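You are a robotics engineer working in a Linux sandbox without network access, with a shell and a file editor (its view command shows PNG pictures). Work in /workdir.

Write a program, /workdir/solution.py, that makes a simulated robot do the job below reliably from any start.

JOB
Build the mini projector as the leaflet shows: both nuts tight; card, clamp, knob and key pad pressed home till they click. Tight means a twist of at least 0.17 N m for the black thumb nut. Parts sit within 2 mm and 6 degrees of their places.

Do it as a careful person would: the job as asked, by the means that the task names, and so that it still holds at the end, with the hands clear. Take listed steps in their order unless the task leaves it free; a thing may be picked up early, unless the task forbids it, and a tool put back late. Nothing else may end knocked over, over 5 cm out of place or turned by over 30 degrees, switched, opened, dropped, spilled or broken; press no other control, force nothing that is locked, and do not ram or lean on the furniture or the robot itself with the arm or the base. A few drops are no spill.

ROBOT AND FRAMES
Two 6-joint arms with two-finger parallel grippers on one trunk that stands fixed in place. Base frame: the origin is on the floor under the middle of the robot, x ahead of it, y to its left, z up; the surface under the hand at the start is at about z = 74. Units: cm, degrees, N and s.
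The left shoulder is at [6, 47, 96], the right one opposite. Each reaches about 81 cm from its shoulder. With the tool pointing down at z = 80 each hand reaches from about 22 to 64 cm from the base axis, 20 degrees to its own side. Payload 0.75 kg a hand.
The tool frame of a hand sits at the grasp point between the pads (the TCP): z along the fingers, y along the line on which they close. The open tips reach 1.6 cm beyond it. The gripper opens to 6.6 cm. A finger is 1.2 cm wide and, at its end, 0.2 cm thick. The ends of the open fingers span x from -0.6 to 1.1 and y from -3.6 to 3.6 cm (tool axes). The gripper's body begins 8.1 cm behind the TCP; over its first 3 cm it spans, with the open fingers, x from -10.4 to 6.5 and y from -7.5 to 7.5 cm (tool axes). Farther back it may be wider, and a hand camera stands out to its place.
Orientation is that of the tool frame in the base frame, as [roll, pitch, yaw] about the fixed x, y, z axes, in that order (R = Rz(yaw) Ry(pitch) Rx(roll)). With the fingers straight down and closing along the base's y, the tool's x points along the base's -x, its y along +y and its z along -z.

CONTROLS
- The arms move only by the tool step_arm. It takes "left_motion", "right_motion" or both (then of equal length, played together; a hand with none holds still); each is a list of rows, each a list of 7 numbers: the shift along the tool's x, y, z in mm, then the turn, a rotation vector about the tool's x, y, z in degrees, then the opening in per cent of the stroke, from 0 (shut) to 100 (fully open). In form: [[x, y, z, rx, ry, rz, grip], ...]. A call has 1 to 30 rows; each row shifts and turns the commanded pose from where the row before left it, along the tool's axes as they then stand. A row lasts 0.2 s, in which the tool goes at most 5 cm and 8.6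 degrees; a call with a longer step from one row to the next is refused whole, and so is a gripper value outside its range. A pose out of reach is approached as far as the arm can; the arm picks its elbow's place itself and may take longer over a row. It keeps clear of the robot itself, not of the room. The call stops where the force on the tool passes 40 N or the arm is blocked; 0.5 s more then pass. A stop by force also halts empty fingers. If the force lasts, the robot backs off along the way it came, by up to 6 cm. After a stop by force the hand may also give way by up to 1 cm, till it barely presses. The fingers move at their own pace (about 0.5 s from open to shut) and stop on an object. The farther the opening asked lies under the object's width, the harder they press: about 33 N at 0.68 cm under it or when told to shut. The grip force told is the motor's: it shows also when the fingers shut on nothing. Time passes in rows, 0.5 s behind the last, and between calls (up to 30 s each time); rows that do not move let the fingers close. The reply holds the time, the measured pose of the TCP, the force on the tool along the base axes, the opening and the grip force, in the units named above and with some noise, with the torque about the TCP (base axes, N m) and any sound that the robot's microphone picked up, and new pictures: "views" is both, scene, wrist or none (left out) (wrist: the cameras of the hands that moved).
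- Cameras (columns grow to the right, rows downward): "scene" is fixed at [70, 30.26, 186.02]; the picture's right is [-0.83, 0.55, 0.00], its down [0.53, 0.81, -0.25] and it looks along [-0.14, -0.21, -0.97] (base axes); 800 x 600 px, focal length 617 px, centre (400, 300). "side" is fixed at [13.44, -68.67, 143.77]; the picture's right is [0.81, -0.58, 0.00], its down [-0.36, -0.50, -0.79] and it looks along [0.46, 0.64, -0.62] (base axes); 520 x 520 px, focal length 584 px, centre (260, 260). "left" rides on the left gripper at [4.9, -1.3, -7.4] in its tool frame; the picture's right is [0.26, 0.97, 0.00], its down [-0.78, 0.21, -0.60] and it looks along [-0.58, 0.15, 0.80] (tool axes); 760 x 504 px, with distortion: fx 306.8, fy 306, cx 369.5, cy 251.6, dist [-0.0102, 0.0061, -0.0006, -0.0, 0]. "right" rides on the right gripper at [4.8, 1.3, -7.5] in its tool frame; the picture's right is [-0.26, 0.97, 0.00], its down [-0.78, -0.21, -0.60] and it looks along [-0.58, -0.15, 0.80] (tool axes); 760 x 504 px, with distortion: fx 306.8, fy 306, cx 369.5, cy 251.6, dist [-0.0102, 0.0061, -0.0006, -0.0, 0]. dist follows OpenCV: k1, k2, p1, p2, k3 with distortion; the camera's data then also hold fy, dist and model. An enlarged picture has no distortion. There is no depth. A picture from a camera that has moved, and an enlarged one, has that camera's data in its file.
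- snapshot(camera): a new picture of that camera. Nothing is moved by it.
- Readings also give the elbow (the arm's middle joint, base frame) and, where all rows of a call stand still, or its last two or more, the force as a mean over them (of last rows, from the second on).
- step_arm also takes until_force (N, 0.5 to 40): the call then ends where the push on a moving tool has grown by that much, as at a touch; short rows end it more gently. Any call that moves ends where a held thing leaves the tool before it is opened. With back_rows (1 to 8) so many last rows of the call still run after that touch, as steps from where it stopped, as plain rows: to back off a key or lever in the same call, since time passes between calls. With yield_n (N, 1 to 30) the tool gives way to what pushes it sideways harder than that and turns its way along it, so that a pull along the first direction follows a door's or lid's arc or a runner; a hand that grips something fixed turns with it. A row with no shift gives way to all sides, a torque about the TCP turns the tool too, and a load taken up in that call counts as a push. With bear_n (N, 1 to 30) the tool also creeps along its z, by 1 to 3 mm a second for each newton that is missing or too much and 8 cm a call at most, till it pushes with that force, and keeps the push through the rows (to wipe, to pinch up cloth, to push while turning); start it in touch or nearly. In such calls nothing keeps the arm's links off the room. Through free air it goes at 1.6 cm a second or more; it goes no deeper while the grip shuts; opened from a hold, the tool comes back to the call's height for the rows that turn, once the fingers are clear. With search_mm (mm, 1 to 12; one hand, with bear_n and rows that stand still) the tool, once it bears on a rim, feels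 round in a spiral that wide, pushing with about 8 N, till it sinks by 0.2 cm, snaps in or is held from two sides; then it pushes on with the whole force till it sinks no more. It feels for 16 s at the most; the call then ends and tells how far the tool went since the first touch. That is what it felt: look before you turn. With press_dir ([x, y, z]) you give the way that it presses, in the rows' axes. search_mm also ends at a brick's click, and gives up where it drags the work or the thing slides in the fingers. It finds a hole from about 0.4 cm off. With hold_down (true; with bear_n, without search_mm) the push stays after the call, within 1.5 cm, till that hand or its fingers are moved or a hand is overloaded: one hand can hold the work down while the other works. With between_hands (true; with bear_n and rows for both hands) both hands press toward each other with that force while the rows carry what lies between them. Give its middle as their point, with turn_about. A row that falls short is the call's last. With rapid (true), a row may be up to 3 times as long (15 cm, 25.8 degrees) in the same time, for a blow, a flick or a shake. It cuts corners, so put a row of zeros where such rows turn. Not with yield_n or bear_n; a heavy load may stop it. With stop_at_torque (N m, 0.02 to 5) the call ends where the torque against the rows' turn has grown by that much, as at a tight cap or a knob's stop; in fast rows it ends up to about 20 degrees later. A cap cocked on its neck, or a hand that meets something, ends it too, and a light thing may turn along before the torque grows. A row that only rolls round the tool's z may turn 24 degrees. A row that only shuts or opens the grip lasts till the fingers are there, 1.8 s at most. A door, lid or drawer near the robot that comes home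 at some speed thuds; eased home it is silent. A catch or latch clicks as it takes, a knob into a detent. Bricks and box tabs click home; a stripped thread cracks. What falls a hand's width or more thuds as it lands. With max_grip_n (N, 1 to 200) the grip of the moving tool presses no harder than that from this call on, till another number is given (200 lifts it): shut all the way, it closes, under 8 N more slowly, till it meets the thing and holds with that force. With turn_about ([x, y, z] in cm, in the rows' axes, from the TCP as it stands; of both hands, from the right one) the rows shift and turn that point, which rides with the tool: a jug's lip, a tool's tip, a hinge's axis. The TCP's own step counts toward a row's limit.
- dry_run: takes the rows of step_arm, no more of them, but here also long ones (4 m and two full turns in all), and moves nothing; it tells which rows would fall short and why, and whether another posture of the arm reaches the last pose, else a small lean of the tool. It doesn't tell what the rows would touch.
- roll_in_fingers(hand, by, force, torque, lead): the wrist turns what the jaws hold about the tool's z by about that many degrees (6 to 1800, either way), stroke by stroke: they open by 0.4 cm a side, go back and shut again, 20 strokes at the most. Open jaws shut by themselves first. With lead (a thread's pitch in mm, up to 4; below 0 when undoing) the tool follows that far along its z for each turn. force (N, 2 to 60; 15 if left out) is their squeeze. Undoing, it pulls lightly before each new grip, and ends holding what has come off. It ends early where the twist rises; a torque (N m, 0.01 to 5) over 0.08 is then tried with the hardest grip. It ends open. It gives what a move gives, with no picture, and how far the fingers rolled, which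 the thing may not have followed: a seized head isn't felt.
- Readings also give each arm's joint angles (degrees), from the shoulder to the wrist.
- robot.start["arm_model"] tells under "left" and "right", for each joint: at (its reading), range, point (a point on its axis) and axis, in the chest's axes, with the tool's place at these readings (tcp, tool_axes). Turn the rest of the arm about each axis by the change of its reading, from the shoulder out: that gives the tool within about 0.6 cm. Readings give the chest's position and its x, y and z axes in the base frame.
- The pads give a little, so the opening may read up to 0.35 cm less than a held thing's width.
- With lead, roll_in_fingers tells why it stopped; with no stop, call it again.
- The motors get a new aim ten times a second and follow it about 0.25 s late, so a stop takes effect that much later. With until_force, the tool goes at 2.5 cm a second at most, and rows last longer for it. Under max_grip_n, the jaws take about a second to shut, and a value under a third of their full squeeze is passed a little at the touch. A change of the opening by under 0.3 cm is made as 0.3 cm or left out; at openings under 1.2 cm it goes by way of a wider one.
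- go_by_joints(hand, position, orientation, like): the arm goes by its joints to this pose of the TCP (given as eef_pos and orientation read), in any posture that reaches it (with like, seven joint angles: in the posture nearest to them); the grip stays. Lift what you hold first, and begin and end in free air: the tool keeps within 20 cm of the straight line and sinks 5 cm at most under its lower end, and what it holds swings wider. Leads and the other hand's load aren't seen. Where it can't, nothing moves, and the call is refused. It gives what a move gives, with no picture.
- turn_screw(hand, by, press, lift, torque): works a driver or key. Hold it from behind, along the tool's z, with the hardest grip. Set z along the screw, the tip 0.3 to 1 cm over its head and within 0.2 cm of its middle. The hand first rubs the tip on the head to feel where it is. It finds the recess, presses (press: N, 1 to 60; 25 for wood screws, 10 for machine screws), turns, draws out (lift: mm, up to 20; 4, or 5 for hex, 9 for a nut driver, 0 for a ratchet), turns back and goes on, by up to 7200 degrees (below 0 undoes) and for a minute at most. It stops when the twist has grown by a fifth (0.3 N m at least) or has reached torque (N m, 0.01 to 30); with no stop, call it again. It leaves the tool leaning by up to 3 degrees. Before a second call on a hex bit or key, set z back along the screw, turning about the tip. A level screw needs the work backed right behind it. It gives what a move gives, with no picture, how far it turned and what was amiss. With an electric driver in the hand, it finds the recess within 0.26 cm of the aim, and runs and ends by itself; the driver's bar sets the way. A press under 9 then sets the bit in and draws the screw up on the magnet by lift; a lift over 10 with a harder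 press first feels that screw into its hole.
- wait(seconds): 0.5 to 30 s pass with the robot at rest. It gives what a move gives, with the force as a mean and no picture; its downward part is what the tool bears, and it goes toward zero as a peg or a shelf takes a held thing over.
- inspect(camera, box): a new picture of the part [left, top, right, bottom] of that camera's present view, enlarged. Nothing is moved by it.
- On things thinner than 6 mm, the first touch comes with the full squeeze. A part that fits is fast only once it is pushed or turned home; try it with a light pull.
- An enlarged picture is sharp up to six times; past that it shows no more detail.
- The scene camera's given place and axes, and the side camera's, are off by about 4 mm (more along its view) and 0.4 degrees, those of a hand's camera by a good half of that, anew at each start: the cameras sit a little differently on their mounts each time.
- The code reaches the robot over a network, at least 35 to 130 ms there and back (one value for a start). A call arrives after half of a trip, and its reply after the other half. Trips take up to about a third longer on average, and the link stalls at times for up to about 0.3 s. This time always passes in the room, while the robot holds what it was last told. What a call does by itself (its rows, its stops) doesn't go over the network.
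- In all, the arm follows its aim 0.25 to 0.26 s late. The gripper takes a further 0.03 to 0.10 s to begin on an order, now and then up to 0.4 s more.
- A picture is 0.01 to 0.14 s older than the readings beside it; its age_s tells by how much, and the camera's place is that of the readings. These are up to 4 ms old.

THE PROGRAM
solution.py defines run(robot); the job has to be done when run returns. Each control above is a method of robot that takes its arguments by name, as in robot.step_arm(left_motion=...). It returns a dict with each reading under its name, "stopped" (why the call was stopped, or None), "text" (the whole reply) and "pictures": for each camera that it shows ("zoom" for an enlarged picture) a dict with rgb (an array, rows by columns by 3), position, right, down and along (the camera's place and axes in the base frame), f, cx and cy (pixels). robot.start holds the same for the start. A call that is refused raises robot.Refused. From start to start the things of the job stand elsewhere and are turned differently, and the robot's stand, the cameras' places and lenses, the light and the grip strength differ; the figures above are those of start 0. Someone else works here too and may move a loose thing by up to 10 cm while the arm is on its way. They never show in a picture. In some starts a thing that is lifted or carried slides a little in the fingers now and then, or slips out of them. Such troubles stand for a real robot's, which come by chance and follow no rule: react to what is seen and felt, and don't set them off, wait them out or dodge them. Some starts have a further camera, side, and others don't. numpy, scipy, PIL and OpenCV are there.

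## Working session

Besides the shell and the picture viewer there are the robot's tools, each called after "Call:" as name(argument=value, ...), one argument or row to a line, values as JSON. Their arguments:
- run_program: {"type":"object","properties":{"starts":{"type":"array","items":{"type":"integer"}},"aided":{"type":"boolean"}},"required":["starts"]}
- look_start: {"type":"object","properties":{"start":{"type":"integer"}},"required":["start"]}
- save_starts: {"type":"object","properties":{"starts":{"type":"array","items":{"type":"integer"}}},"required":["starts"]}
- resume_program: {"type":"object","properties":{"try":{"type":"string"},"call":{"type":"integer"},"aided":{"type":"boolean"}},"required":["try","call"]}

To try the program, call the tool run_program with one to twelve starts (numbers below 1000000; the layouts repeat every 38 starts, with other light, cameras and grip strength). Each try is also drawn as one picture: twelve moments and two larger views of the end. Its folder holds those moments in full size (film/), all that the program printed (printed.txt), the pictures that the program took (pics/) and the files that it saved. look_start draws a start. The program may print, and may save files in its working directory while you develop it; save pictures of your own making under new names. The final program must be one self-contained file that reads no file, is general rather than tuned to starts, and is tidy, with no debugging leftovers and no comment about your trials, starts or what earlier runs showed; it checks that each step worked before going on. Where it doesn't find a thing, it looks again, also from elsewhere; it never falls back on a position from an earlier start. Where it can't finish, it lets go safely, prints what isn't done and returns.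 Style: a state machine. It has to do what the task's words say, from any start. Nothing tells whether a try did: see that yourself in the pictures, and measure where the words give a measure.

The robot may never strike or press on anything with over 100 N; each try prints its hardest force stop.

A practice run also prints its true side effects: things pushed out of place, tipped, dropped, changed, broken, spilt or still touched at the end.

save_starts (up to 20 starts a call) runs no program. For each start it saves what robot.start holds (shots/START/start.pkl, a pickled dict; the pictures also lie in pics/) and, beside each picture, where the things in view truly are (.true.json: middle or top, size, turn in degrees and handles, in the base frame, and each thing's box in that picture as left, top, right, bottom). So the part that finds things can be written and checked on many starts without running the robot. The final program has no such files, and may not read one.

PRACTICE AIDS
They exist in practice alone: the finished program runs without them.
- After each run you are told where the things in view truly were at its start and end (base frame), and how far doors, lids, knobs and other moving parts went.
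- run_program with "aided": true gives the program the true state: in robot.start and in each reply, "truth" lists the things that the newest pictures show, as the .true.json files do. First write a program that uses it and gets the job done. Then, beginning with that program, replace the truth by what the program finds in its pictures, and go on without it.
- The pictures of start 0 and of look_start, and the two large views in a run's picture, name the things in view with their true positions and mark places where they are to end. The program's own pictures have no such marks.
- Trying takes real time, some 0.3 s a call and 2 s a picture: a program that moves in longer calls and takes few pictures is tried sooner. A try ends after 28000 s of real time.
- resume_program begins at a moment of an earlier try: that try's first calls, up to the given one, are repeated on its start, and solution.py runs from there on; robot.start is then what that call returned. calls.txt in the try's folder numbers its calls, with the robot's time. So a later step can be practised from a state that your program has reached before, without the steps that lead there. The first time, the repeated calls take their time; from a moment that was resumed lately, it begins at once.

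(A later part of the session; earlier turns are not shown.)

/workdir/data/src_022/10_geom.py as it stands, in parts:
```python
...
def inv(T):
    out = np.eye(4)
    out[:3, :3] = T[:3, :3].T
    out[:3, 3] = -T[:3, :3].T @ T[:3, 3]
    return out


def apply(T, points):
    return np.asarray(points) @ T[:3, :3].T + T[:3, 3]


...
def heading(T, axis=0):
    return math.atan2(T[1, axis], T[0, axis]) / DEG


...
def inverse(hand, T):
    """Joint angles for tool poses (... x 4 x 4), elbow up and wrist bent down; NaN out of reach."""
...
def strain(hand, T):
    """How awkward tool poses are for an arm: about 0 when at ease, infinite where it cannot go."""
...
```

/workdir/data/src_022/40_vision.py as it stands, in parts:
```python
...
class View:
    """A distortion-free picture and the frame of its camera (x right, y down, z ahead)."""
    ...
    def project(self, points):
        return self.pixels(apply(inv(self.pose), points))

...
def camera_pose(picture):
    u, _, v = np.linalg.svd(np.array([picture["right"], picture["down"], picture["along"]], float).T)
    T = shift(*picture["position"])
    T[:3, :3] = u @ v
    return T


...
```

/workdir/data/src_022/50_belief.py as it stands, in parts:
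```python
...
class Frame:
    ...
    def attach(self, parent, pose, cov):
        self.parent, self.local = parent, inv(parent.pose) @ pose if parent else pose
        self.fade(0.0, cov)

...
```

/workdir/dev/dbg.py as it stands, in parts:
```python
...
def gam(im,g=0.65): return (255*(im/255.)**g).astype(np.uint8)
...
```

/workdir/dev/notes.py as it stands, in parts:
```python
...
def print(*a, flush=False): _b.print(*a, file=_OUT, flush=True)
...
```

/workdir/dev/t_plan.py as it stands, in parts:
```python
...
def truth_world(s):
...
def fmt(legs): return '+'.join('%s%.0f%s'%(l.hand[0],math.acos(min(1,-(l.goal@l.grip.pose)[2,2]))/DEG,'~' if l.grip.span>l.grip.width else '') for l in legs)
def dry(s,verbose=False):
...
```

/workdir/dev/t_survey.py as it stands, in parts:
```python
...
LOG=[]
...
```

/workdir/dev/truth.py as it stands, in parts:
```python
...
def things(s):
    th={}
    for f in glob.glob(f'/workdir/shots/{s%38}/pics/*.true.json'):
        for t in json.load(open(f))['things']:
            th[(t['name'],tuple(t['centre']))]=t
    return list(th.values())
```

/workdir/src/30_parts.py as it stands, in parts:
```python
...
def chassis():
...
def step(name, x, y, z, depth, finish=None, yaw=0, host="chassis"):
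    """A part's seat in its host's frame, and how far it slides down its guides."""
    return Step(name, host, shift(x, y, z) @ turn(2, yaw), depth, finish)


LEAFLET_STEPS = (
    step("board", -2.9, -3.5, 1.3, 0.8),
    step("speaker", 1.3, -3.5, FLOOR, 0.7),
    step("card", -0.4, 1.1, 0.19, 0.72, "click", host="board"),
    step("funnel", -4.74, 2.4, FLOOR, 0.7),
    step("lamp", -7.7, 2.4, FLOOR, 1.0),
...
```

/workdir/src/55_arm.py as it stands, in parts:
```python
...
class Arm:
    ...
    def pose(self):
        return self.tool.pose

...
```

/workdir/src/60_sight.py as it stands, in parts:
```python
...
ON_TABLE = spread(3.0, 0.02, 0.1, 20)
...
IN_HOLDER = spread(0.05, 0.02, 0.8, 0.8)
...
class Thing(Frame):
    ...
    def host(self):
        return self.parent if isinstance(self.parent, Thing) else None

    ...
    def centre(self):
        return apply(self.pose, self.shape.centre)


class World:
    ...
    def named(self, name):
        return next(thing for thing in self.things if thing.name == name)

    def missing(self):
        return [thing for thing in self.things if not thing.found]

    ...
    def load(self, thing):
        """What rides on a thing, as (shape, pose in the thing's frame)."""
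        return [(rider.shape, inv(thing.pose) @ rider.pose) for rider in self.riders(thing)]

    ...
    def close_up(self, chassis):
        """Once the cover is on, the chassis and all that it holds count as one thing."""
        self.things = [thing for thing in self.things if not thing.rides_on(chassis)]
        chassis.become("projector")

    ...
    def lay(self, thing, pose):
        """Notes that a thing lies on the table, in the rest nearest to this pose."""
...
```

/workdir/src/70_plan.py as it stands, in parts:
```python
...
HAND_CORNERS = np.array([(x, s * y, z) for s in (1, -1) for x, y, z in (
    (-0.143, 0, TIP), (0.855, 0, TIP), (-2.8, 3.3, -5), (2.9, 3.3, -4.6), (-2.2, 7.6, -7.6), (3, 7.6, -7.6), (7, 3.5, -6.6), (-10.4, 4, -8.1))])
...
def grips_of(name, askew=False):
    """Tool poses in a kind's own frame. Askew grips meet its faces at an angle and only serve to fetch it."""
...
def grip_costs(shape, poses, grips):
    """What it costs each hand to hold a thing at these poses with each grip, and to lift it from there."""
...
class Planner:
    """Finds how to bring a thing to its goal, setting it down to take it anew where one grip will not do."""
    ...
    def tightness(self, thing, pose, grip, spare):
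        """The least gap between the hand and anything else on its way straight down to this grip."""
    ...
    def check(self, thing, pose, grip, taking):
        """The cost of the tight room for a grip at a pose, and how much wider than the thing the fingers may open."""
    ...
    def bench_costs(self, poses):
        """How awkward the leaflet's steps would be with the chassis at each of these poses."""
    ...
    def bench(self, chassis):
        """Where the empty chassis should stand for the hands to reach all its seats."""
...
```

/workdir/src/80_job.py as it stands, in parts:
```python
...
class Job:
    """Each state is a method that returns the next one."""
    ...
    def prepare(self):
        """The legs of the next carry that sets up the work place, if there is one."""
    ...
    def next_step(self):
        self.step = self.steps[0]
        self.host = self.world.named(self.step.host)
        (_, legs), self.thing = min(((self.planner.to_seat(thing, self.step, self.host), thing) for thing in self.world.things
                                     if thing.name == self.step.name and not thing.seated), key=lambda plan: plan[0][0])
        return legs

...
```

View /workdir/shots/1/pics/000_scene.png

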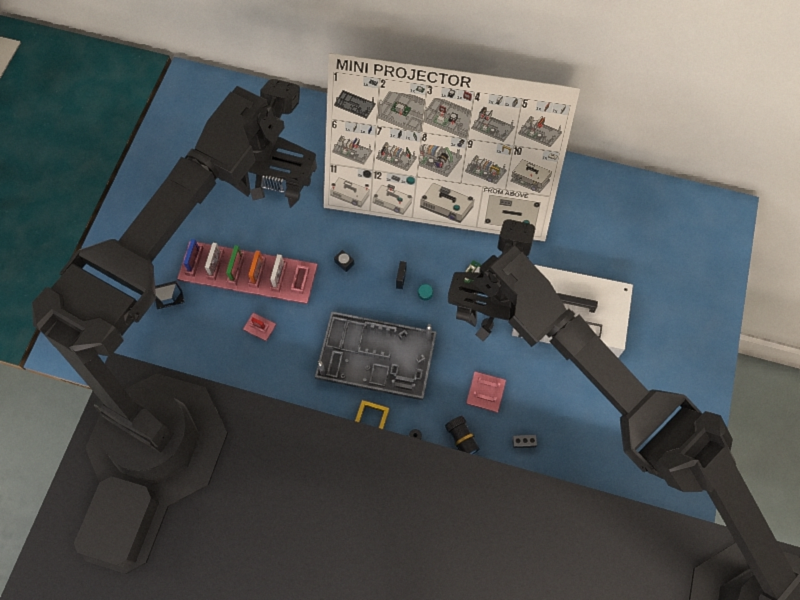

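```bash
cd /workdir; cat dev/t_plan.py dev/t_survey.py dev/lib.py dev/vw.py; cat src/10_geom.py | sed -n 60,168p
```

```text
from t_survey import *
RN={v:k for k,v in NAMES.items()}
def truth_world(s):
    st=pickle.load(open(f'/workdir/shots/{s}/start.pkl','rb')); r=types.SimpleNamespace(start=st); w=World(r); v=View(st['pictures']['scene'],w.cameras['scene'])
    w.table=cv2.convexHull(table_outline(v).astype(np.float32))[:,0]
    for t in things(s):
        x=next(x for x in w.missing() if x.name==NAMES[t['name']]); rest=x.kind.rests[1 if t['tilt']>45 else 0]
        P=turn(2,t['yaw'])@rest; P[2,3]+=t['foot_top_z'][0]-74; P=shift(*(np.array(t['centre'])-apply(P,x.shape.centre))[:2])@P; x.attach(None,P,ON_TABLE); x.found=True
    for h,c,T in (('rack','mirror',shift(2,0,-.6)),('stand','card',shift(z=-.5))):
        x=w.named(h); x.attach(None,w.named(c).pose@T,ON_TABLE); x.found=True
    f=f'/workdir/data/rest{s}.pkl'
    import os
    if not os.path.exists(f):
        w.view=lambda eye,c=None,r=0:View(st['pictures'][eye],w.cameras[eye]); w.discover('scene')
        pickle.dump([(i,t.pose) for i,t in enumerate(w.things) if t.known and (t.name in('leaflet','cradle','keypad','knob') or t is w.things[-1])],open(f,'wb'))
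    for i,P in pickle.load(open(f,'rb')):
        if w.things[i].name=='leaflet' or (w.things[i].name!='nut' and P[0,3]<55): w.things[i].attach(None,P,ON_TABLE); w.things[i].found=True
    if not w.things[-1].known: w.things[-1].attach(None,shift(40,-42,74),ON_TABLE); w.things[-1].found=True
    return w
def fmt(legs): return '+'.join('%s%.0f%s'%(l.hand[0],math.acos(min(1,-(l.goal@l.grip.pose)[2,2]))/DEG,'~' if l.grip.span>l.grip.width else '') for l in legs)
def dry(s,verbose=False):
    w=truth_world(s); p=Planner(w); c=w.named('chassis'); t0=time.time(); LOG.clear(); out=[]; n=0
    B=p.bench(c); b=[a for a in LOG if a[0]=='bench'][0]
    out.append('%d bench %.0f>%.0f %.1fs'%(s,b[1],LB[-1],time.time()-t0))
    if B is not None:
        w.reserved=[(c.shape,B)]; loose,hits=p.in_the_way(B[None])
        for x,h in zip(loose,hits):
            if h[0]:
                cost,legs=p.aside(x); n+=1; out+=["aside %s %.1f"%(x.name,cost)]*int(cost>6)
                if legs: x.local=legs[-1].goal
        w.reserved=[]; cost,legs=p.to_table(c,B[None],np.zeros(1)); out.append('move %.1f %s (%.0f,%.0f,%.0f)'%(cost,fmt(legs),*B[:2,3],heading(B))); c.local=B; n+=1
    for st in LEAFLET_STEPS:
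        host=w.named(st.host); x=next((x for x in w.things if x.name==st.name and not x.seated and x.known),None)
        if x is None: continue
        for k in range(3):
            cost,legs=p.to_seat(x,st,host); n+=len(legs)
            if verbose or cost>11: out.append('%s %.1f %s'%(st.name,cost,fmt(legs)))
            if not legs or legs[-1].final: break
            x.attach(None,legs[-1].goal,ON_TABLE)
        x.attach(host,host.pose@st.seat,IN_HOLDER); x.seated=True
    print(' | '.join(out),'| legs',n,'%.0fs'%(time.time()-t0),[t.name for t in w.missing()] if verbose else '',flush=True)
LB=[]
def _n(*a):
    LOG.append(a[:2]+a[3:])
    if a[0]=='bench': LB.append(a[2])
lib.note=_n
if __name__=='__main__':
    for s in eval(sys.argv[1]): dry(s,len(sys.argv)>2)
from fake import *
import lib,sys,time
NAMES={'projector chassis':'chassis','finned lamp block':'lamp','reflector funnel':'funnel','grooved lens plate':'white plate','orange heat filter':'orange plate','blue picture panel':'blue plate','green framed mirror':'mirror','cooling fan':'fan','green main board':'board','speaker':'speaker','projector lens':'lens','white projector cover':'cover','red driver card':'card','yellow lens clamp':'clamp','black thumb nut':'nut'}
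LOG=[]
lib.note=lambda *a:LOG.append(a[:2]+a[3:])
def check(w,s):
    out=[]
    for t in things(s):
        c=[x for x in w.things if x.name==NAMES[t['name']] and x.known]
        if not c: continue
        x=min(c,key=lambda x:np.linalg.norm(x.centre-t['centre'])); e=np.linalg.norm(x.centre-t['centre']); per=360/(len(x.kind.twins) if x.name!='lens' else 1)
        a=(heading(x.pose)-t['yaw']+per/2)%per-per/2
        if e>1.2 or (abs(a)>6 and x.name!='nut'): out.append('%s %.1f %.0f'%(x.name,e,a))
    return out
if __name__=='__main__':
  ims=[]
  for s in map(int,sys.argv[1].split(',')):
    r=Fake(s); w=World(r); LOG.clear()
    for h in HANDS: w.arms[h].follow(r.q[h])
    t=time.time(); w.discover('scene'); print(s,'%.1fs'%(time.time()-t),r.n,'missing',[t.name for t in w.missing()],'bad',check(w,s))
    print('  ',' '.join('%s %.2f'%(a[1],a[3]) for a in LOG if a[0]=='enter'))
    if len(sys.argv)>2:
        for a in LOG:
            if a[0]=='guess' and a[2].merit>.2: print('    ',a[1],a[2].pose[:2,3].round(0),round(heading(a[2].pose)),'%.2f %.2f %.2f'%(a[2].merit,a[3],a[4]))
    v=w.view('scene'); im=gam(v.rgb)
    for t in w.things:
        if t.known: overlay(v,t.shape,t.pose,im=im)
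    ims.append(im)
  sheet(ims,2)
import glob as _g
for _f in sorted(_g.glob('/workdir/src/[0-9]*.py')):
    exec(compile(open(_f).read(),_f,'exec'),globals())
from dbg import *
def shape_of(r): return KINDS[r].shape if r in KINDS else jaws(r[1]) if isinstance(r,tuple) else globals()[r]
def views(run):
    out={}
    for x in pickle.load(open(('/workdir/runs/%s/views.pkl'%run) if '/' not in run else run,'rb')): out[x['n']]=x
    return out
def view(x):
    return View(dict(rgb=cv2.imdecode(x['jpg'],1),f=x['f'],cx=x['centre'][0]+.5,cy=x['centre'][1]+.5),types.SimpleNamespace(pose=x['camera']))
def others(x): return [(shape_of(r),T) for r,T in x['others']]
def riders(x): return [(shape_of(r),T) for r,T in x['riders']]
def save(ims,c=2):
    ims=list(ims)
    while len(ims)%c: ims.append(np.zeros_like(ims[0]))
    cv2.imwrite('/tmp/a.png',np.vstack([np.hstack(ims[i:i+c]) for i in range(0,len(ims),c)])[...,::-1])
    A = np.kron(np.eye(2), T[:3, :3])
    A[:3, 3:] = np.cross(T[:3, 3], T[:3, :3].T).T
    return A


def blend(A, B, t):
    return A @ from_twist(t * to_twist(inv(A) @ B))


def gap(A, B):
    """Distance (cm) and angle (degrees) between two poses."""
    cos = (np.trace(A[:3, :3].T @ B[:3, :3]) - 1) / 2
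    return float(np.linalg.norm(A[:3, 3] - B[:3, 3])), math.acos(min(1.0, max(-1.0, cos))) / DEG


def unit(v):
    v = np.asarray(v, float)
    return v / np.maximum(np.linalg.norm(v, axis=-1, keepdims=True), 1e-12)


def wrap(degrees):
    return (degrees + 180.0) % 360.0 - 180.0


def heading(T, axis=0):
    return math.atan2(T[1, axis], T[0, axis]) / DEG


def raised(T, height):
    return shift(z=height) @ T


def tool_down(x, y, z, yaw=0.0, lean=0.0):
    """Tool pose with the fingers down; at yaw 0 the camera side faces the robot."""
    return shift(x, y, z) @ turn(2, yaw) @ turn(1, 180 - lean)


# ---------------------------------------------------------------- arm kinematics

MIRROR = {"left": -1.0, "right": 1.0}
SHOULDER = {"left": np.array([6.0, 47.0, 96.0]), "right": np.array([6.0, -47.0, 96.0])}
ELBOW_AHEAD, ELBOW_UP, FOREARM, HAND_LENGTH = 5.955, 30.0, 30.0, 19.97
UPPER_ARM = math.hypot(ELBOW_AHEAD, ELBOW_UP)
JOINT_LOW = np.array([-120.0, -98.0, 25.0, -100.0, 14.0, -168.0])
JOINT_HIGH = np.array([120.0, 69.3, 172.0, 100.0, 120.0, 168.0])
LINK_MASSES = ((1, 1.3, (2, 0, 15)), (2, 1.1, (15, 0, 0)), (4, 0.4, (2, 0, 0)), (5, 0.7, (8, 0, 1.5)))


def link_frames(hand, q):
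    """Frames at the six joints (degrees) and, last, the tool frame."""
    s = MIRROR[hand]
    waist = shift(*SHOULDER[hand]) @ turn(2, s * q[0])
    upper = waist @ turn(1, q[1])
    elbow = upper @ shift(ELBOW_AHEAD, 0, ELBOW_UP) @ turn(1, q[2] - 90)
    fore = elbow @ shift(FOREARM) @ turn(0, s * q[3])
    wrist = fore @ turn(1, q[4])
    palm = wrist @ turn(0, s * q[5])
    return [waist, upper, elbow, fore, wrist, palm, palm @ shift(HAND_LENGTH) @ turn(1, 90)]


def forward(hand, q):
    return link_frames(hand, q)[-1]


def jacobian(hand, q):
    """Tool motion (cm and radians, base axes) for a radian of each joint."""
    frames = link_frames(hand, q)
    s = MIRROR[hand]
    axes = np.array([F[:3, k] * sign for F, k, sign in zip(frames, (2, 1, 1, 0, 1, 0), (s, 1, 1, s, 1, s))])
    levers = frames[-1][:3, 3] - np.array([F[:3, 3] for F in frames[:6]])
    return np.vstack([np.cross(axes, levers).T, axes.T])


def inverse(hand, T):
    """Joint angles for tool poses (... x 4 x 4), elbow up and wrist bent down; NaN out of reach."""
    s = MIRROR[hand]
    w = T[..., :3, 3] - HAND_LENGTH * T[..., :3, 2] - SHOULDER[hand]
    level, span = np.hypot(w[..., 0], w[..., 1]), np.linalg.norm(w, axis=-1)
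    span = np.where((span < UPPER_ARM + FOREARM) & (level > 4), span, np.nan)
    bearing, crank = np.arctan2(w[..., 1], w[..., 0]), math.atan2(ELBOW_AHEAD, ELBOW_UP)
    elbow = np.arccos((span ** 2 - UPPER_ARM ** 2 - FOREARM ** 2) / (2 * UPPER_ARM * FOREARM)) + crank
    lift = np.arccos((span ** 2 + UPPER_ARM ** 2 - FOREARM ** 2) / (2 * UPPER_ARM * span))
    shoulder = math.pi / 2 - np.arctan2(w[..., 2], level) - lift - crank
    cb, sb, cp, sp = np.cos(bearing), np.sin(bearing), np.sin(shoulder + elbow), -np.cos(shoulder + elbow)
    along = np.einsum("...i,...ij->...j", np.stack([cb * cp, sb * cp, -sp], -1), T[..., :3, :3])
    x, y, z = T[..., 0, 2], T[..., 1, 2], T[..., 2, 2]
    twist = np.arctan2(cb * y - sb * x, -(cb * x + sb * y) * sp - cp * z)
    pitch, roll = np.arccos(np.clip(along[..., 2], -1, 1)), np.arctan2(along[..., 1], -along[..., 0])
    return np.stack([s * bearing, shoulder, elbow, s * twist, pitch, s * roll], -1) / DEG


def strain(hand, T):
    """How awkward tool poses are for an arm: about 0 when at ease, infinite where it cannot go."""
    q = inverse(hand, T)
    allowed = ((q > JOINT_LOW) & (q < JOINT_HIGH)).all(-1)
    stretch, twist, roll = (np.maximum(v, 0) for v in (66 - q[..., 2], abs(q[..., 3]) - 40, abs(q[..., 5]) - 130))
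    lean = np.arccos(np.clip(-T[..., 2, 2], -1, 1)) / DEG
    return np.where(allowed, (stretch / 24) ** 3 + (twist / 50) ** 2 + (roll / 50) ** 2 + (lean / 35) ** 2
                    + np.maximum(q[..., 1] - 65, 0) / 2, np.inf)


def gravity_torques(hand, q):
    """Torque (N m) that the arm's own weight puts on each joint."""
    frames, axes = link_frames(hand, q), jacobian(hand, q)[3:].T
    torques = np.zeros(6)
    for link, mass, centre in LINK_MASSES:
        levers = apply(frames[link], centre) - np.array([F[:3, 3] for F in frames[:link + 1]])
        torques[:link + 1] += (axes[:link + 1] * np.cross(levers, -0.0981 * mass * UP)).sum(1)
    return torques
```

```bash
cd /workdir/dev; export OMP_NUM_THREADS=1 OPENBLAS_NUM_THREADS=1; python - <<'E'
s=open('t_plan.py').read()
a=s.index('def dry'); b=s.index('LB=[]')
s=s[:a]+'''def dry(s,verbose=False):
    w=truth_world(s); j=Job.__new__(Job); j.world=w; j.planner=Planner(w); j.arms=w.arms; j.chassis=w.named('chassis'); j.bench=None; j.steps=list(LEAFLET_STEPS); j.thing=j.step=None; j.fumbles=0
    t0=time.time(); LOG.clear(); out=[str(s)]; n=0
    for x in w.missing():
        j.steps=[st for st in j.steps if st.name!=x.name] if x.name!='nut' else j.steps
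    nsteps=len(j.steps); lib.LEAFLET_STEPS_=j.steps
    costs=[]; P=j.planner
    for name in ('to_seat','aside','to_table'):
        def wrap_(f):
            def g(*a):
                r=f(*a); costs.append(r[0]); return r
            return g
        setattr(P,name,wrap_(getattr(P,name)))
    prep=True
    while j.steps and n<70:
        legs=[]
        if prep:
            keep=j.steps; j.steps=list(LEAFLET_STEPS); legs=j.prepare(); j.steps=keep; prep=bool(legs)
            if not prep: out.append('bench(%.0f,%.0f,%.0f) %.0f'%(*j.chassis.pose[:2,3],heading(j.chassis.pose),P.bench_costs(j.chassis.pose[None])[0]))
        if not legs: costs.clear(); legs=j.next_step()
        x=j.thing; n+=1; c=min(costs) if j.step else costs[-1]
        if verbose or c>11: out.append('%s%s(%.0f,%.0f) %.0f %s'%('' if j.step else '>',x.name,*x.centre[:2],c,fmt(legs)))
        if legs and not (j.step and legs[0].final): w.lay(x,legs[0].goal); x.moves+=1; continue
        x.attach(j.host,j.host.pose@j.step.seat,IN_HOLDER); x.seated=True
        if j.steps.pop(0).name=='cover': w.close_up(j.chassis)
    print(' | '.join(out),'| legs',n,'%.0fs'%(time.time()-t0),[t.name for t in w.missing()],flush=True)
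'''+s[b:]
open('t_plan.py','w').write(s)
E
(python t_plan.py "range(0,38,2)" > /tmp/p0.txt 2>&1 & python t_plan.py "range(1,38,2)" > /tmp/p1.txt 2>&1; wait); cat /tmp/p0.txt /tmp/p1.txt | sort -n
```

```text
                                ~~~^^^^^^^^^^^^^^^^^^^
                                ~~~^^^^^^^^^^^^^^^^^^^
    for s in eval(sys.argv[1]): dry(s,len(sys.argv)>2)
    for s in eval(sys.argv[1]): dry(s,len(sys.argv)>2)
    w=truth_world(s); j=Job.__new__(Job); j.world=w; j.planner=Planner(w); j.arms=w.arms; j.chassis=w.named('chassis'); j.bench=None; j.steps=list(LEAFLET_STEPS); j.thing=j.step=None; j.fumbles=0
    w=truth_world(s); j=Job.__new__(Job); j.world=w; j.planner=Planner(w); j.arms=w.arms; j.chassis=w.named('chassis'); j.bench=None; j.steps=list(LEAFLET_STEPS); j.thing=j.step=None; j.fumbles=0
    x=next(x for x in w.missing() if x.name==NAMES[t['name']]); rest=x.kind.rests[1 if t['tilt']>45 else 0]
    x=next(x for x in w.missing() if x.name==NAMES[t['name']]); rest=x.kind.rests[1 if t['tilt']>45 else 0]
  File "/workdir/dev/t_plan.py", line 22, in dry
  File "/workdir/dev/t_plan.py", line 22, in dry
  File "/workdir/dev/t_plan.py", line 53, in <module>
  File "/workdir/dev/t_plan.py", line 53, in <module>
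  File "/workdir/dev/t_plan.py", line 7, in truth_world
  File "/workdir/dev/t_plan.py", line 7, in truth_world
StopIteration
StopIteration
Traceback (most recent call last):
Traceback (most recent call last):
```

```bash
cd /workdir/dev; export OMP_NUM_THREADS=1 OPENBLAS_NUM_THREADS=1; python - <<'E'
s=open('t_plan.py').read()
s=s.replace("""    for t in things(s):
        x=next""","""    for x in w.things: x.found=False; x.attach(None,np.eye(4),ON_TABLE)
    for t in things(s):
        x=next""")
s=s.replace("x.attach(None,w.named(c).pose@T,ON_TABLE); x.found=True\n","x.attach(None,w.named(c).pose@T,ON_TABLE); x.found=True\n        for y in w.things:\n            if y.name in [n for n,_ in x.kind.sites]: y.attach(x,y.pose,IN_HOLDER)\n")
open('t_plan.py','w').write(s)
E
(python t_plan.py "range(0,38,2)" > /tmp/p0.txt 2>&1 & python t_plan.py "range(1,38,2)" > /tmp/p1.txt 2>&1; wait); cat /tmp/p0.txt /tmp/p1.txt | sort -n
```

```text
0 | bench(32,8,-90) 3 | legs 22 3s ['keypad']
1 | bench(32,19,-86) 5 | nut(20,9) inf  | legs 25 7s []
2 | bench(34,10,-90) 3 | legs 22 2s ['keypad', 'knob']
3 | bench(36,4,-120) 2 | clamp(25,9) 11 l12+l45+l0 | legs 21 5s ['cradle', 'keypad', 'knob']
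4 | bench(34,4,-135) 3 | nut(60,-16) 12 r12~ | keypad(21,-13) inf  | legs 21 5s ['knob']
5 | bench(34,2,15) 3 | legs 23 4s []
6 | bench(38,4,-90) 4 | lens(64,3) 15 l45~ | legs 26 4s ['keypad']
7 | bench(38,2,-90) 3 | legs 21 3s ['cradle', 'keypad']
8 | bench(36,2,-105) 5 | legs 27 6s []
9 | bench(38,8,-150) 5 | legs 26 3s []
10 | bench(36,4,-165) 5 | clamp(20,6) inf  | legs 24 5s []
11 | bench(38,6,-165) 6 | legs 28 4s []
12 | bench(36,-0,180) 7 | legs 24 3s []
13 | bench(38,-0,-90) 6 | board(66,9) 11 l38~ | lens(68,-9) 16 r45~ | keypad(36,-36) inf  | legs 31 9s []
14 | bench(36,4,-120) 5 | legs 24 4s []
15 | bench(34,2,-90) 4 | keypad(32,-36) inf  | legs 26 8s []
16 | bench(34,-2,-75) 4 | legs 22 2s ['keypad', 'knob']
17 | bench(34,-8,-90) 6 | legs 26 3s ['cradle']
18 | bench(42,6,30) 7 | lens(66,8) inf  | legs 22 3s ['knob']
19 | bench(36,4,-105) 3 | legs 25 5s []
20 | bench(34,4,-90) 4 | legs 26 5s []
21 | bench(34,4,-120) 4 | legs 26 4s []
22 | bench(36,-2,-60) 3 | legs 20 3s ['knob']
23 | bench(32,6,-90) 3 | clamp(20,-13) 20 r25~ | legs 24 3s ['knob']
24 | bench(38,4,-90) 6 | legs 26 3s []
25 | bench(42,14,-120) 4 | cover(69,-23) 17 r30~ | legs 26 3s ['knob']
26 | bench(40,8,-120) 7 | lens(21,14) 13 l37~ | legs 25 3s []
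27 | bench(32,-0,-105) 5 | legs 22 3s ['cradle']
28 | bench(34,4,60) 5 | legs 25 6s ['knob']
29 | bench(36,2,-90) 5 | keypad(28,-36) inf  | legs 29 8s []
30 | bench(36,2,0) 4 | legs 23 5s []
31 | bench(34,4,-120) 2 | legs 21 4s ['cradle', 'keypad', 'knob']
32 | bench(36,6,-165) 2 | legs 23 3s []
33 | bench(34,4,-90) 1 | legs 21 3s ['cradle', 'keypad', 'knob']
34 | bench(34,4,-90) 3 | legs 26 3s []
35 | bench(38,4,180) 7 | legs 28 4s []
36 | bench(36,2,-75) 4 | legs 20 3s ['keypad', 'knob']
37 | bench(34,4,-165) 1 | legs 22 3s ['knob']
```

```bash
cd /workdir; ls shots/10/pics shots/1/pics runs/030_start1/pics | head -40; ls runs/030_start1/pics | wc -l; python - <<'E'
import cv2,glob,numpy as np,json
fs=sorted(glob.glob('/workdir/runs/030_start1/pics/*zoom.json'))
for f in fs[20:40]:
    d=json.load(open(f)); print(f[-14:],np.round(d['position']),np.round(d['along'],2),round(d['f']))
E
```

```text
runs/030_start1/pics:
000_left.json
000_left.png
000_right.json
000_right.png
000_scene.json
000_scene.png
000_side.json
000_side.png
004_zoom.json
004_zoom.png
005_zoom.json
005_zoom.png
006_zoom.json
006_zoom.png
007_zoom.json
007_zoom.png
008_zoom.json
008_zoom.png
009_zoom.json
009_zoom.png
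010_zoom.json
010_zoom.png
011_zoom.json
011_zoom.png
012_zoom.json
012_zoom.png
014_zoom.json
014_zoom.png
015_zoom.json
015_zoom.png
016_zoom.json
016_zoom.png
017_zoom.json
017_zoom.png
018_zoom.json
018_zoom.png
019_zoom.json
019_zoom.png
020_zoom.json
400
/029_zoom.json [ 35.  26. 103.] [-0.13 -0.59 -0.8 ] 305
/032_zoom.json [ 26.  25. 106.] [ 0.52 -0.33 -0.79] 305
/034_zoom.json [ 26.  16. 101.] [ 0.49  0.36 -0.8 ] 305
/037_zoom.json [ 19.  12. 105.] [ 0.54  0.27 -0.8 ] 305
/043_zoom.json [19.  8. 99.] [ 0.72  0.21 -0.66] 305
/046_zoom.json [24. -0. 97.] [ 0.48  0.78 -0.39] 305
/048_zoom.json [33.  4. 96.] [-0.19  0.85 -0.49] 305
/051_zoom.json [ 19. -11. 105.] [ 0.5  -0.27 -0.82] 305
/055_zoom.json [ 22.  36. 105.] [ 0.36  0.49 -0.79] 305
/059_zoom.json [ 23. -31. 105.] [ 0.28 -0.5  -0.82] 305
/064_zoom.json [ 41.  29. 105.] [ 0.6  -0.12 -0.79] 305
/069_zoom.json [ 41. -29. 104.] [ 0.58  0.14 -0.8 ] 305
/070_zoom.json [ 41. -29. 104.] [ 0.58  0.14 -0.8 ] 1290
/071_zoom.json [ 41. -29. 104.] [ 0.58  0.14 -0.8 ] 1256
/072_zoom.json [ 41. -29. 104.] [ 0.58  0.14 -0.8 ] 1290
/073_zoom.json [ 41. -29. 104.] [ 0.58  0.14 -0.8 ] 1256
/078_zoom.json [ 51.  25. 101.] [ 0.77 -0.19 -0.61] 305
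/085_zoom.json [ 51. -25. 101.] [ 0.76  0.2  -0.61] 305
/086_zoom.json [ 51. -25. 101.] [ 0.76  0.2  -0.61] 1015
/087_zoom.json [ 51. -25. 101.] [ 0.76  0.2  -0.61] 1540
```

```bash
cd /workdir; python - <<'E'
import cv2,glob,numpy as np,json
ims=[cv2.imread('/workdir/runs/030_start1/pics/%s_zoom.png'%n) for n in ('029','043','048')]+[cv2.resize(cv2.imread('/workdir/runs/030_start1/pics/000_side.png'),(760,504))]
ims=[(255*(i/255.)**0.6).astype(np.uint8) for i in ims]
cv2.imwrite('/tmp/a.png',np.vstack([np.hstack(ims[:2]),np.hstack(ims[2:])]))
E
mkdir -p data/sweep1; cp runs/030_start1/pics/0[2-8]* data/sweep1/
```

```text
Traceback (most recent call last):
  File "<stdin>", line 4, in <module>
ValueError: all the input array dimensions except for the concatenation axis must match exactly, but along dimension 0, the array at index 0 has size 505 and the array at index 1 has size 504
```

View /tmp/a.png

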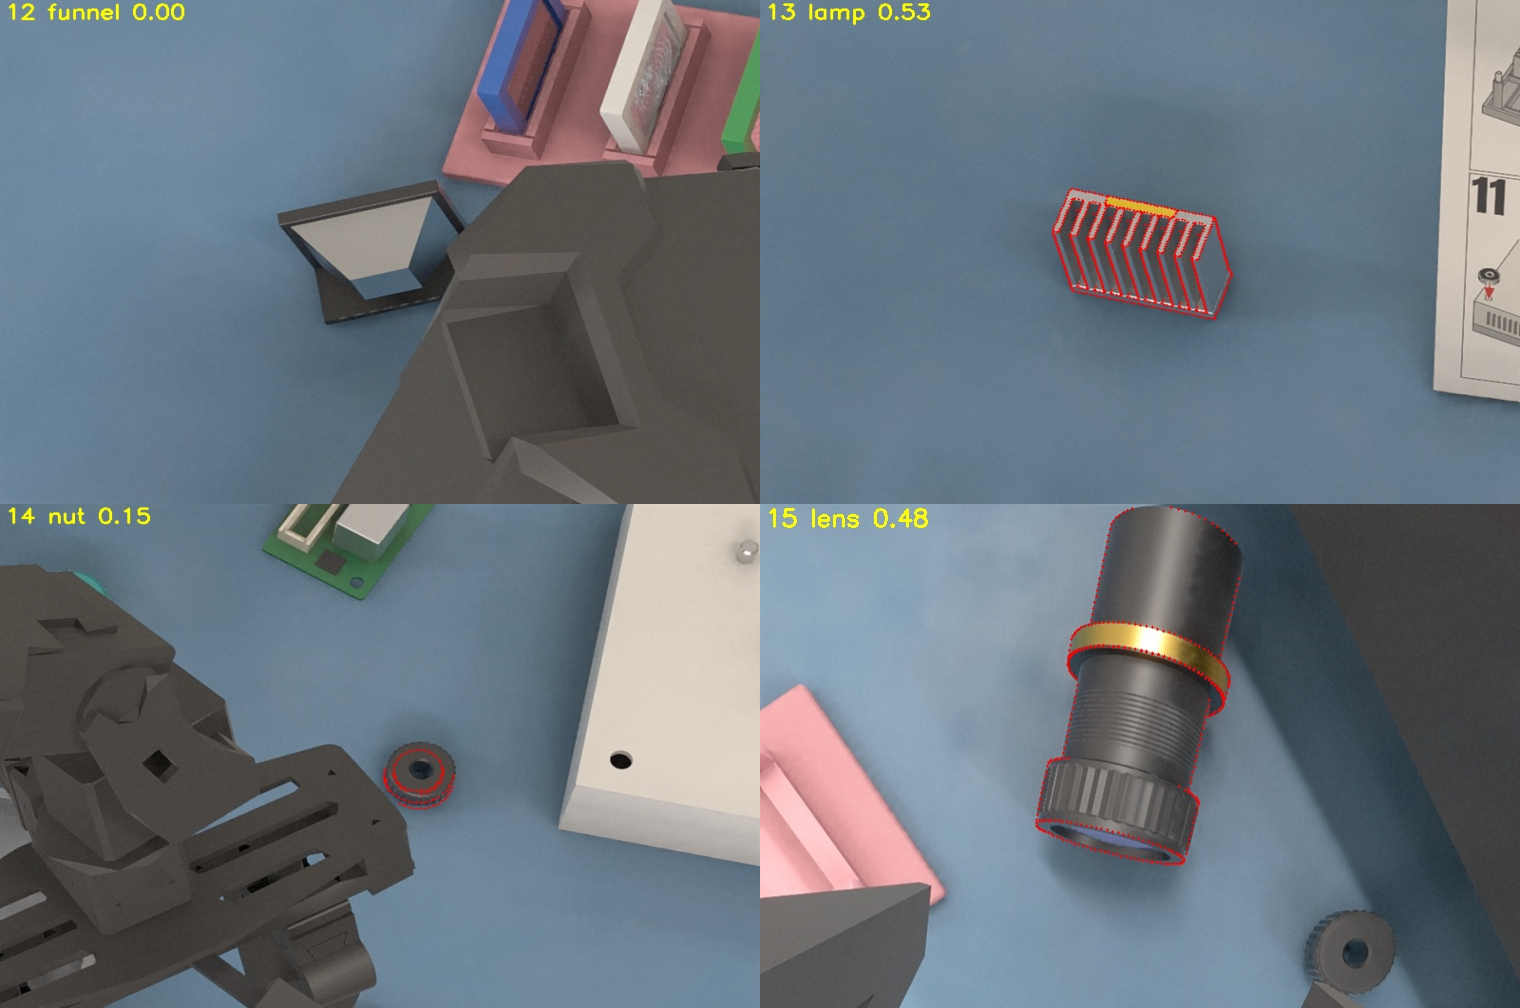

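```bash
cd /workdir; python - <<'E'
import cv2,glob,numpy as np,json
ims=[cv2.imread('/workdir/runs/030_start1/pics/%s_zoom.png'%n) for n in ('029','043','048')]+[cv2.imread('/workdir/runs/030_start1/pics/000_side.png')]
ims=[(255*(cv2.resize(i,(760,504))/255.)**0.6).astype(np.uint8) for i in ims]
cv2.imwrite('/tmp/a.png',np.vstack([np.hstack(ims[:2]),np.hstack(ims[2:])]))
E
```

```text
(no output)
```

View /tmp/a.png

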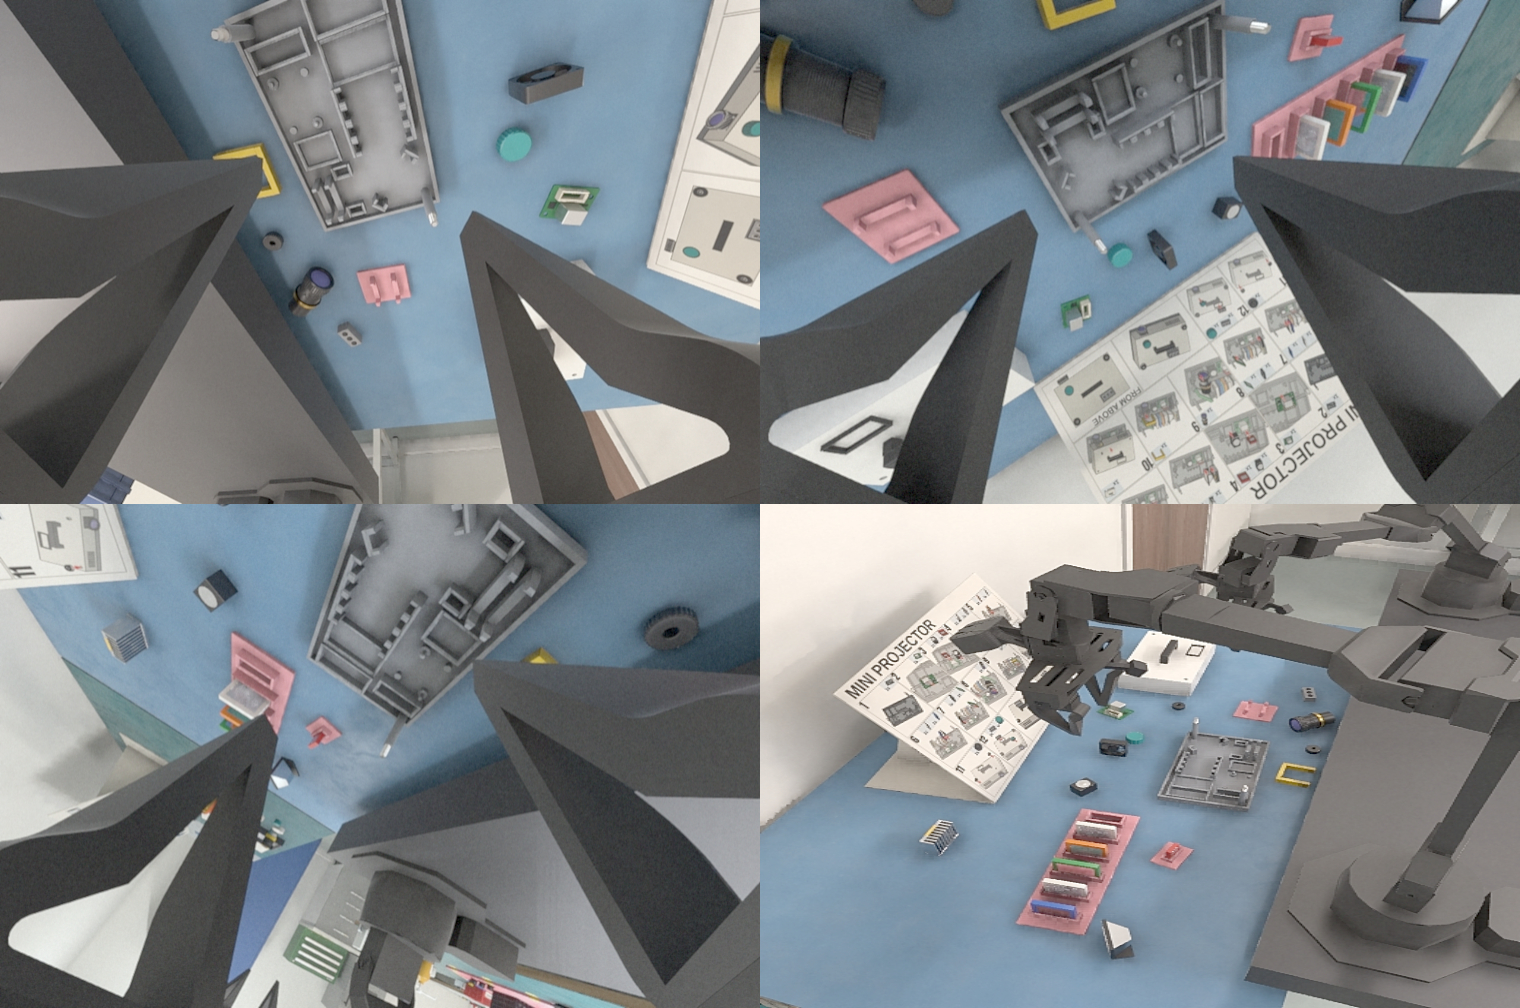

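```bash
cd /workdir/dev; python - <<'E'
from dbg import *
import json
ims=[]
for n in ('029_zoom','048_zoom','000_side'):
    d=json.load(open('/workdir/runs/030_start1/pics/%s.json'%n)); d['rgb']=cv2.imread('/workdir/runs/030_start1/pics/%s.png'%n)[...,::-1]
    v=View(d,types.SimpleNamespace(pose=camera_pose(d))); im=gam(v.rgb,0.5)
    for (x,z),c in (((18.2,84.3),(255,0,0)),((18.2,82),(255,255,0)),((18.2,80),(0,255,0)),((18.2,78),(0,255,255)),((18.2,74),(255,0,255))):
        P=np.array([(x,y,z) for y in np.arange(-62,62,2.)]); L=apply(inv(v.pose),P)
        for u in v.project(P[L[:,2]>1]): cv2.circle(im,(int(u[0]),int(u[1])),1,c,-1)
    ims.append(cv2.resize(im,(760,504)) if n[-1]=='m' else cv2.resize(im[200:520,280:520],(378,504)))
cv2.imwrite('/tmp/a.png',np.hstack(ims)[...,::-1])
E
```

```text
(no output)
```

View /tmp/a.png

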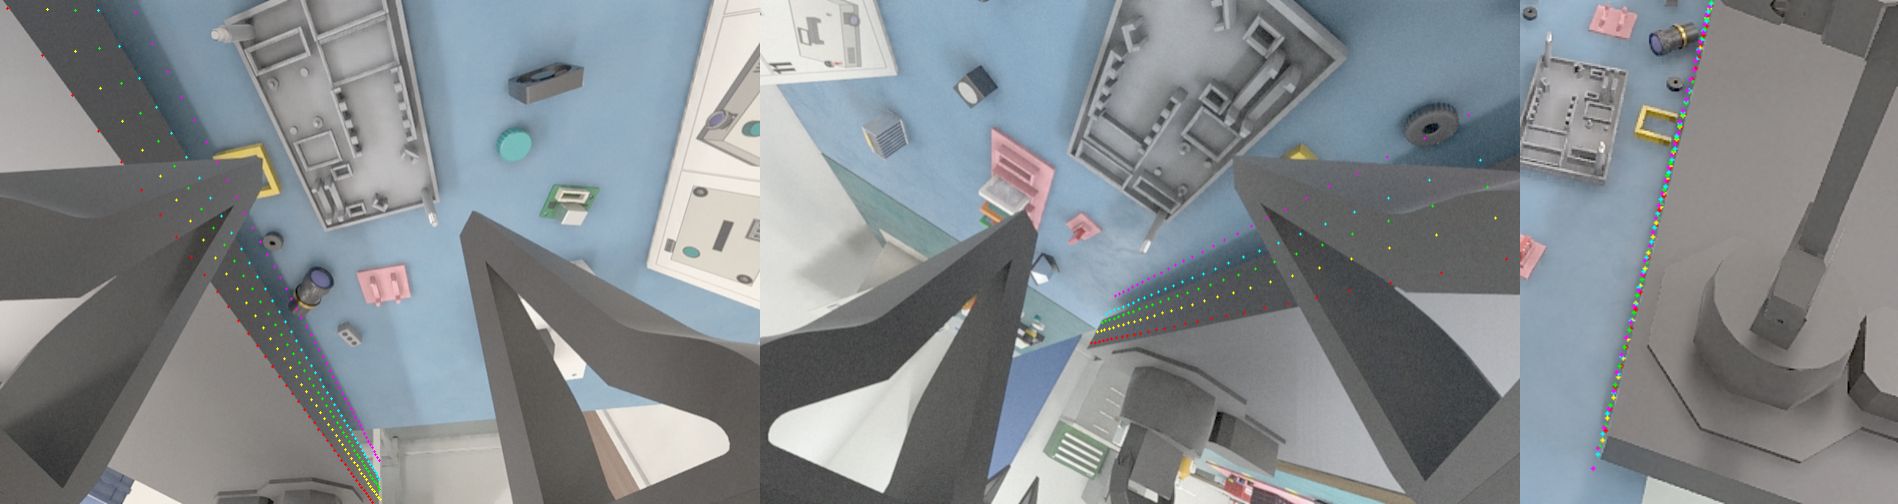

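```bash
cd /workdir/dev; export OMP_NUM_THREADS=1 OPENBLAS_NUM_THREADS=1; cat > /tmp/dbg1.py <<'E'
from t_plan import *
for s,name in ((10,'clamp'),(1,'nut'),(18,'lens'),(4,'keypad')):
    w=truth_world(s); p=Planner(w); x=w.named(name); g=grips_of(name); c=grip_costs(x.shape,x.pose[None],g)[:,0]
    print(s,name,x.centre.round(1),round(heading(x.pose)),x.pose[:3,2].round(1),np.isfinite(c).sum(1))
    for k in np.argsort(c.min(0))[:8]:
        if np.isinf(c[:,k].min()): break
        T=x.pose@g.pose[k]; print('  ',c[:,k].round(1),g.width[k],T[:3,3].round(1),T[:3,2].round(2),p.check(x,x.pose,g[k],True),round(p.tightness(x,x.pose,g[k],0.7),2))
E
PYTHONPATH=. python /tmp/dbg1.py; python t_plan.py "[15]" v
```

```text
15 | >nut(32,8) 2 l0 | >chassis(45,3) 0 l12 | bench(34,2,-90) 4 | board(61,39) 0 l0 | speaker(34,36) 0 l0 | card(33,18) 0 l0 | funnel(56,3) 5 l25 | lamp(67,29) 2 l25 | orange plate(51,28) 0 l0 | white plate(52,36) 0 l0 | white plate(51,24) 0 l12 | blue plate(52,40) 0 l0 | fan(29,43) 1 l0 | mirror(51,32) 0 l12 | lens(51,-11) 3 r0 | clamp(32,-18) 6 r52+r0 | clamp(32,-20) 0 r0 | cover(51,-32) 0 r12 | nut(40,-42) 0 r0 | nut(40,24) 0 l0 | keypad(37,-41) 7 r0~ | keypad(32,-36) 7 r0~ | keypad(32,-36) 7 r0~ | keypad(32,-36) 7 r0~ | keypad(32,-36) 7 r0~ | keypad(32,-36) inf  | knob(54,-19) 0 r0 | legs 26 8s []Traceback (most recent call last):
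  File "/tmp/dbg1.py", line 1, in <module>
    from t_plan import *
  File "/workdir/dev/t_plan.py", line 1, in <module>
    from t_survey import *
  File "/workdir/dev/t_survey.py", line 1, in <module>
    from fake import *
  File "/workdir/dev/fake.py", line 1, in <module>
    from dbg import *
  File "/workdir/dev/dbg.py", line 1, in <module>
    from lib import *
  File "/workdir/dev/lib.py", line 3, in <module>
    exec(compile(open(_f).read(),_f,'exec'),globals())
    ~~~~^^^^^^^^^^^^^^^^^^^^^^^^^^^^^^^^^^^^^^^^^^^^^^
  File "/workdir/src/10_geom.py", line 6, in <module>
    import cv2
ModuleNotFoundError: No module named 'cv2'
```

```bash
cd /workdir/dev; export OMP_NUM_THREADS=1 OPENBLAS_NUM_THREADS=1; cat >> /tmp/dbg1.py <<'E'
for s in (13,15,29):
    w=truth_world(s); print(w.named('keypad').pose.round(2)[:3].ravel())
E
PYTHONPATH=.:$PYTHONPATH python /tmp/dbg1.py
```

```text
10 clamp [19.7  6.1 74.6] 85 [ 1.  -0.1  0. ] [6 2]
   [1.2 inf] 4.8 [22.4  5.9 75.5] [-0.61  0.05 -0.79] (inf, 0.7) -1.0
   [1.7 inf] 4.8 [22.   5.9 75.9] [-0.7   0.06 -0.71] (inf, 0.7) -1.0
   [2.7 inf] 0.6 [21.5  8.1 75.5] [-0.61  0.05 -0.79] (inf, 0.7) -1.0
   [2.7 2.9] 0.6 [21.1  3.9 75.5] [-0.61  0.05 -0.79] (inf, 0.7) -1.0
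   [3.2 4.8] 0.6 [20.7  3.9 75.9] [-0.7   0.06 -0.71] (inf, 0.7) -1.0
   [3.2 inf] 0.6 [21.   8.1 75.9] [-0.7   0.06 -0.71] (inf, 0.7) -1.0
1 nut [20.1  8.7 74.6] -101 [0. 0. 1.] [1 0]
   [1.1 inf] 2.2 [21.   8.5 75.9] [-0.59  0.11 -0.8 ] (inf, 0.7) -1.0
18 lens [66.4  8.5 75.8] 135 [0. 0. 1.] [0 0]
4 keypad [ 21.3 -12.7  74.8] -1 [-0. -0.  1.] [0 2]
   [inf 1.1] 1.82 [ 22.4 -12.7  75.7] [-0.6   0.01 -0.8 ] (inf, 0.7) -1.0
   [inf 1.8] 1.82 [ 22.  -12.7  76. ] [-0.71  0.01 -0.71] (inf, 0.7) -1.0
[  1.    -0.07   0.    38.47   0.07   1.    -0.   -28.49  -0.     0.     1.    74.  ]
[ -0.34  -0.94  -0.    37.44   0.94  -0.34   0.   -41.19  -0.    -0.     1.    74.  ]
[ 0.42 -0.91 -0.   23.08  0.91  0.42  0.   -2.58  0.   -0.    1.   74.  ]
```

```bash
cd /workdir/dev; export OMP_NUM_THREADS=1 OPENBLAS_NUM_THREADS=1; cat > /tmp/dbg1.py <<'E'
from t_plan import *
for s,name in ((1,'nut'),):
    w=truth_world(s); p=Planner(w); x=w.named(name); g=grips_of(name); T=x.pose@g.pose
    for k in np.flatnonzero((T[:,2,2]<-0.75)&(T[:,0,2]<=0.01)&(np.abs(T[:,1,1])>0.9)):
        P=apply(T[k],HAND_CORNERS); bad=(P[:,0]<18.6)&(P[:,2]<84.7)
        print(T[k,:3,2].round(2),T[k,:3,0].round(1),inverse('left',T[k]).round(),strain('left',T[k]).round(1),strain('right',T[k]).round(1),P[bad].round(1).tolist())
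E
PYTHONPATH=.:$PYTHONPATH python /tmp/dbg1.py
```

```text
[ 0. -0. -1.] [-1.   0.2 -0. ] [ 70.  32. 107.  -0.  42.  59.] 0.0 0.4 [[17.9, 12.5, 80.8], [13.9, 13.5, 82.8], [16.6, 6.0, 80.8], [15.7, 1.8, 83.8], [12.6, 6.6, 82.8]]
[ 0. -0. -1.] [ 1.  -0.2  0. ] [  70.   32.  107.   -0.   42. -121.] 0.0 0.4 [[16.7, 6.0, 81.2], [16.5, 1.7, 83.8], [9.1, 6.8, 84.2], [18.0, 12.5, 81.2], [10.7, 14.6, 84.2]]
[-0.2   0.04 -0.98] [-1.   0.2  0.2] [ 65.  35. 100.  12.  52.  46.] 0.1 0.7 [[15.7, 13.1, 84.0], [17.9, 5.8, 81.2], [17.6, 1.4, 84.2], [14.4, 6.3, 84.0]]
[-0.2   0.04 -0.98] [ 1.  -0.2 -0.2] [  65.   35.  100.   12.   52. -134.] 0.1 0.7 [[18.1, 5.7, 81.6], [18.4, 1.3, 84.0]]
[-0.41  0.08 -0.91] [-0.9  0.2  0.4] [60. 41. 92. 21. 65. 37.] 0.5 2.5 []
[-0.41  0.08 -0.91] [ 0.9 -0.2 -0.4] [  60.   41.   92.   21.   65. -143.] 0.6 2.5 []
[-0.59  0.11 -0.8 ] [-0.8  0.2  0.6] [57. 48. 83. 26. 78. 33.] 1.1 inf []
[-0.59  0.11 -0.8 ] [ 0.8 -0.2 -0.6] [  57.   48.   83.   26.   78. -147.] 1.2 inf []
[ 0.  0. -1.] [-0.9 -0.3 -0. ] [ 70.  32. 107.  -0.  42.  89.] 0.0 0.4 [[16.3, 10.9, 80.8], [14.8, 14.9, 83.8], [12.3, 9.7, 82.8], [18.4, 4.6, 80.8], [14.6, 3.1, 82.8]]
[ 0.  0. -1.] [0.9 0.3 0. ] [ 70.  32. 107.  -0.  42. -91.] 0.0 0.4 [[18.5, 4.7, 81.2], [11.6, 1.5, 84.2], [16.4, 10.9, 81.2], [15.5, 15.2, 83.8], [9.0, 9.1, 84.2]]
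[-0.2  -0.07 -0.98] [-0.9 -0.3  0.2] [ 64.  33. 106.  17.  45.  70.] 0.1 inf [[17.5, 11.3, 81.2], [16.6, 15.5, 84.2], [14.1, 10.3, 84.0], [16.3, 3.7, 84.0]]
[-0.2  -0.07 -0.98] [ 0.9  0.3 -0.2] [  64.   33.  106.   17.   45. -110.] 0.1 inf [[17.7, 11.4, 81.6], [17.4, 15.8, 84.0]]
[-0.4  -0.14 -0.91] [-0.9 -0.3  0.4] [ 57.  36. 103.  32.  52.  54.] 0.5 inf []
[-0.4  -0.14 -0.91] [ 0.9  0.3 -0.4] [  57.   36.  103.   32.   52. -126.] 0.5 inf []
[-0.57 -0.2  -0.8 ] [-0.8 -0.3  0.6] [ 52.  40. 100.  41.  60.  44.] 1.1 inf []
[-0.57 -0.2  -0.8 ] [ 0.8  0.3 -0.6] [  52.   40.  100.   41.   60. -136.] 1.1 inf []
```

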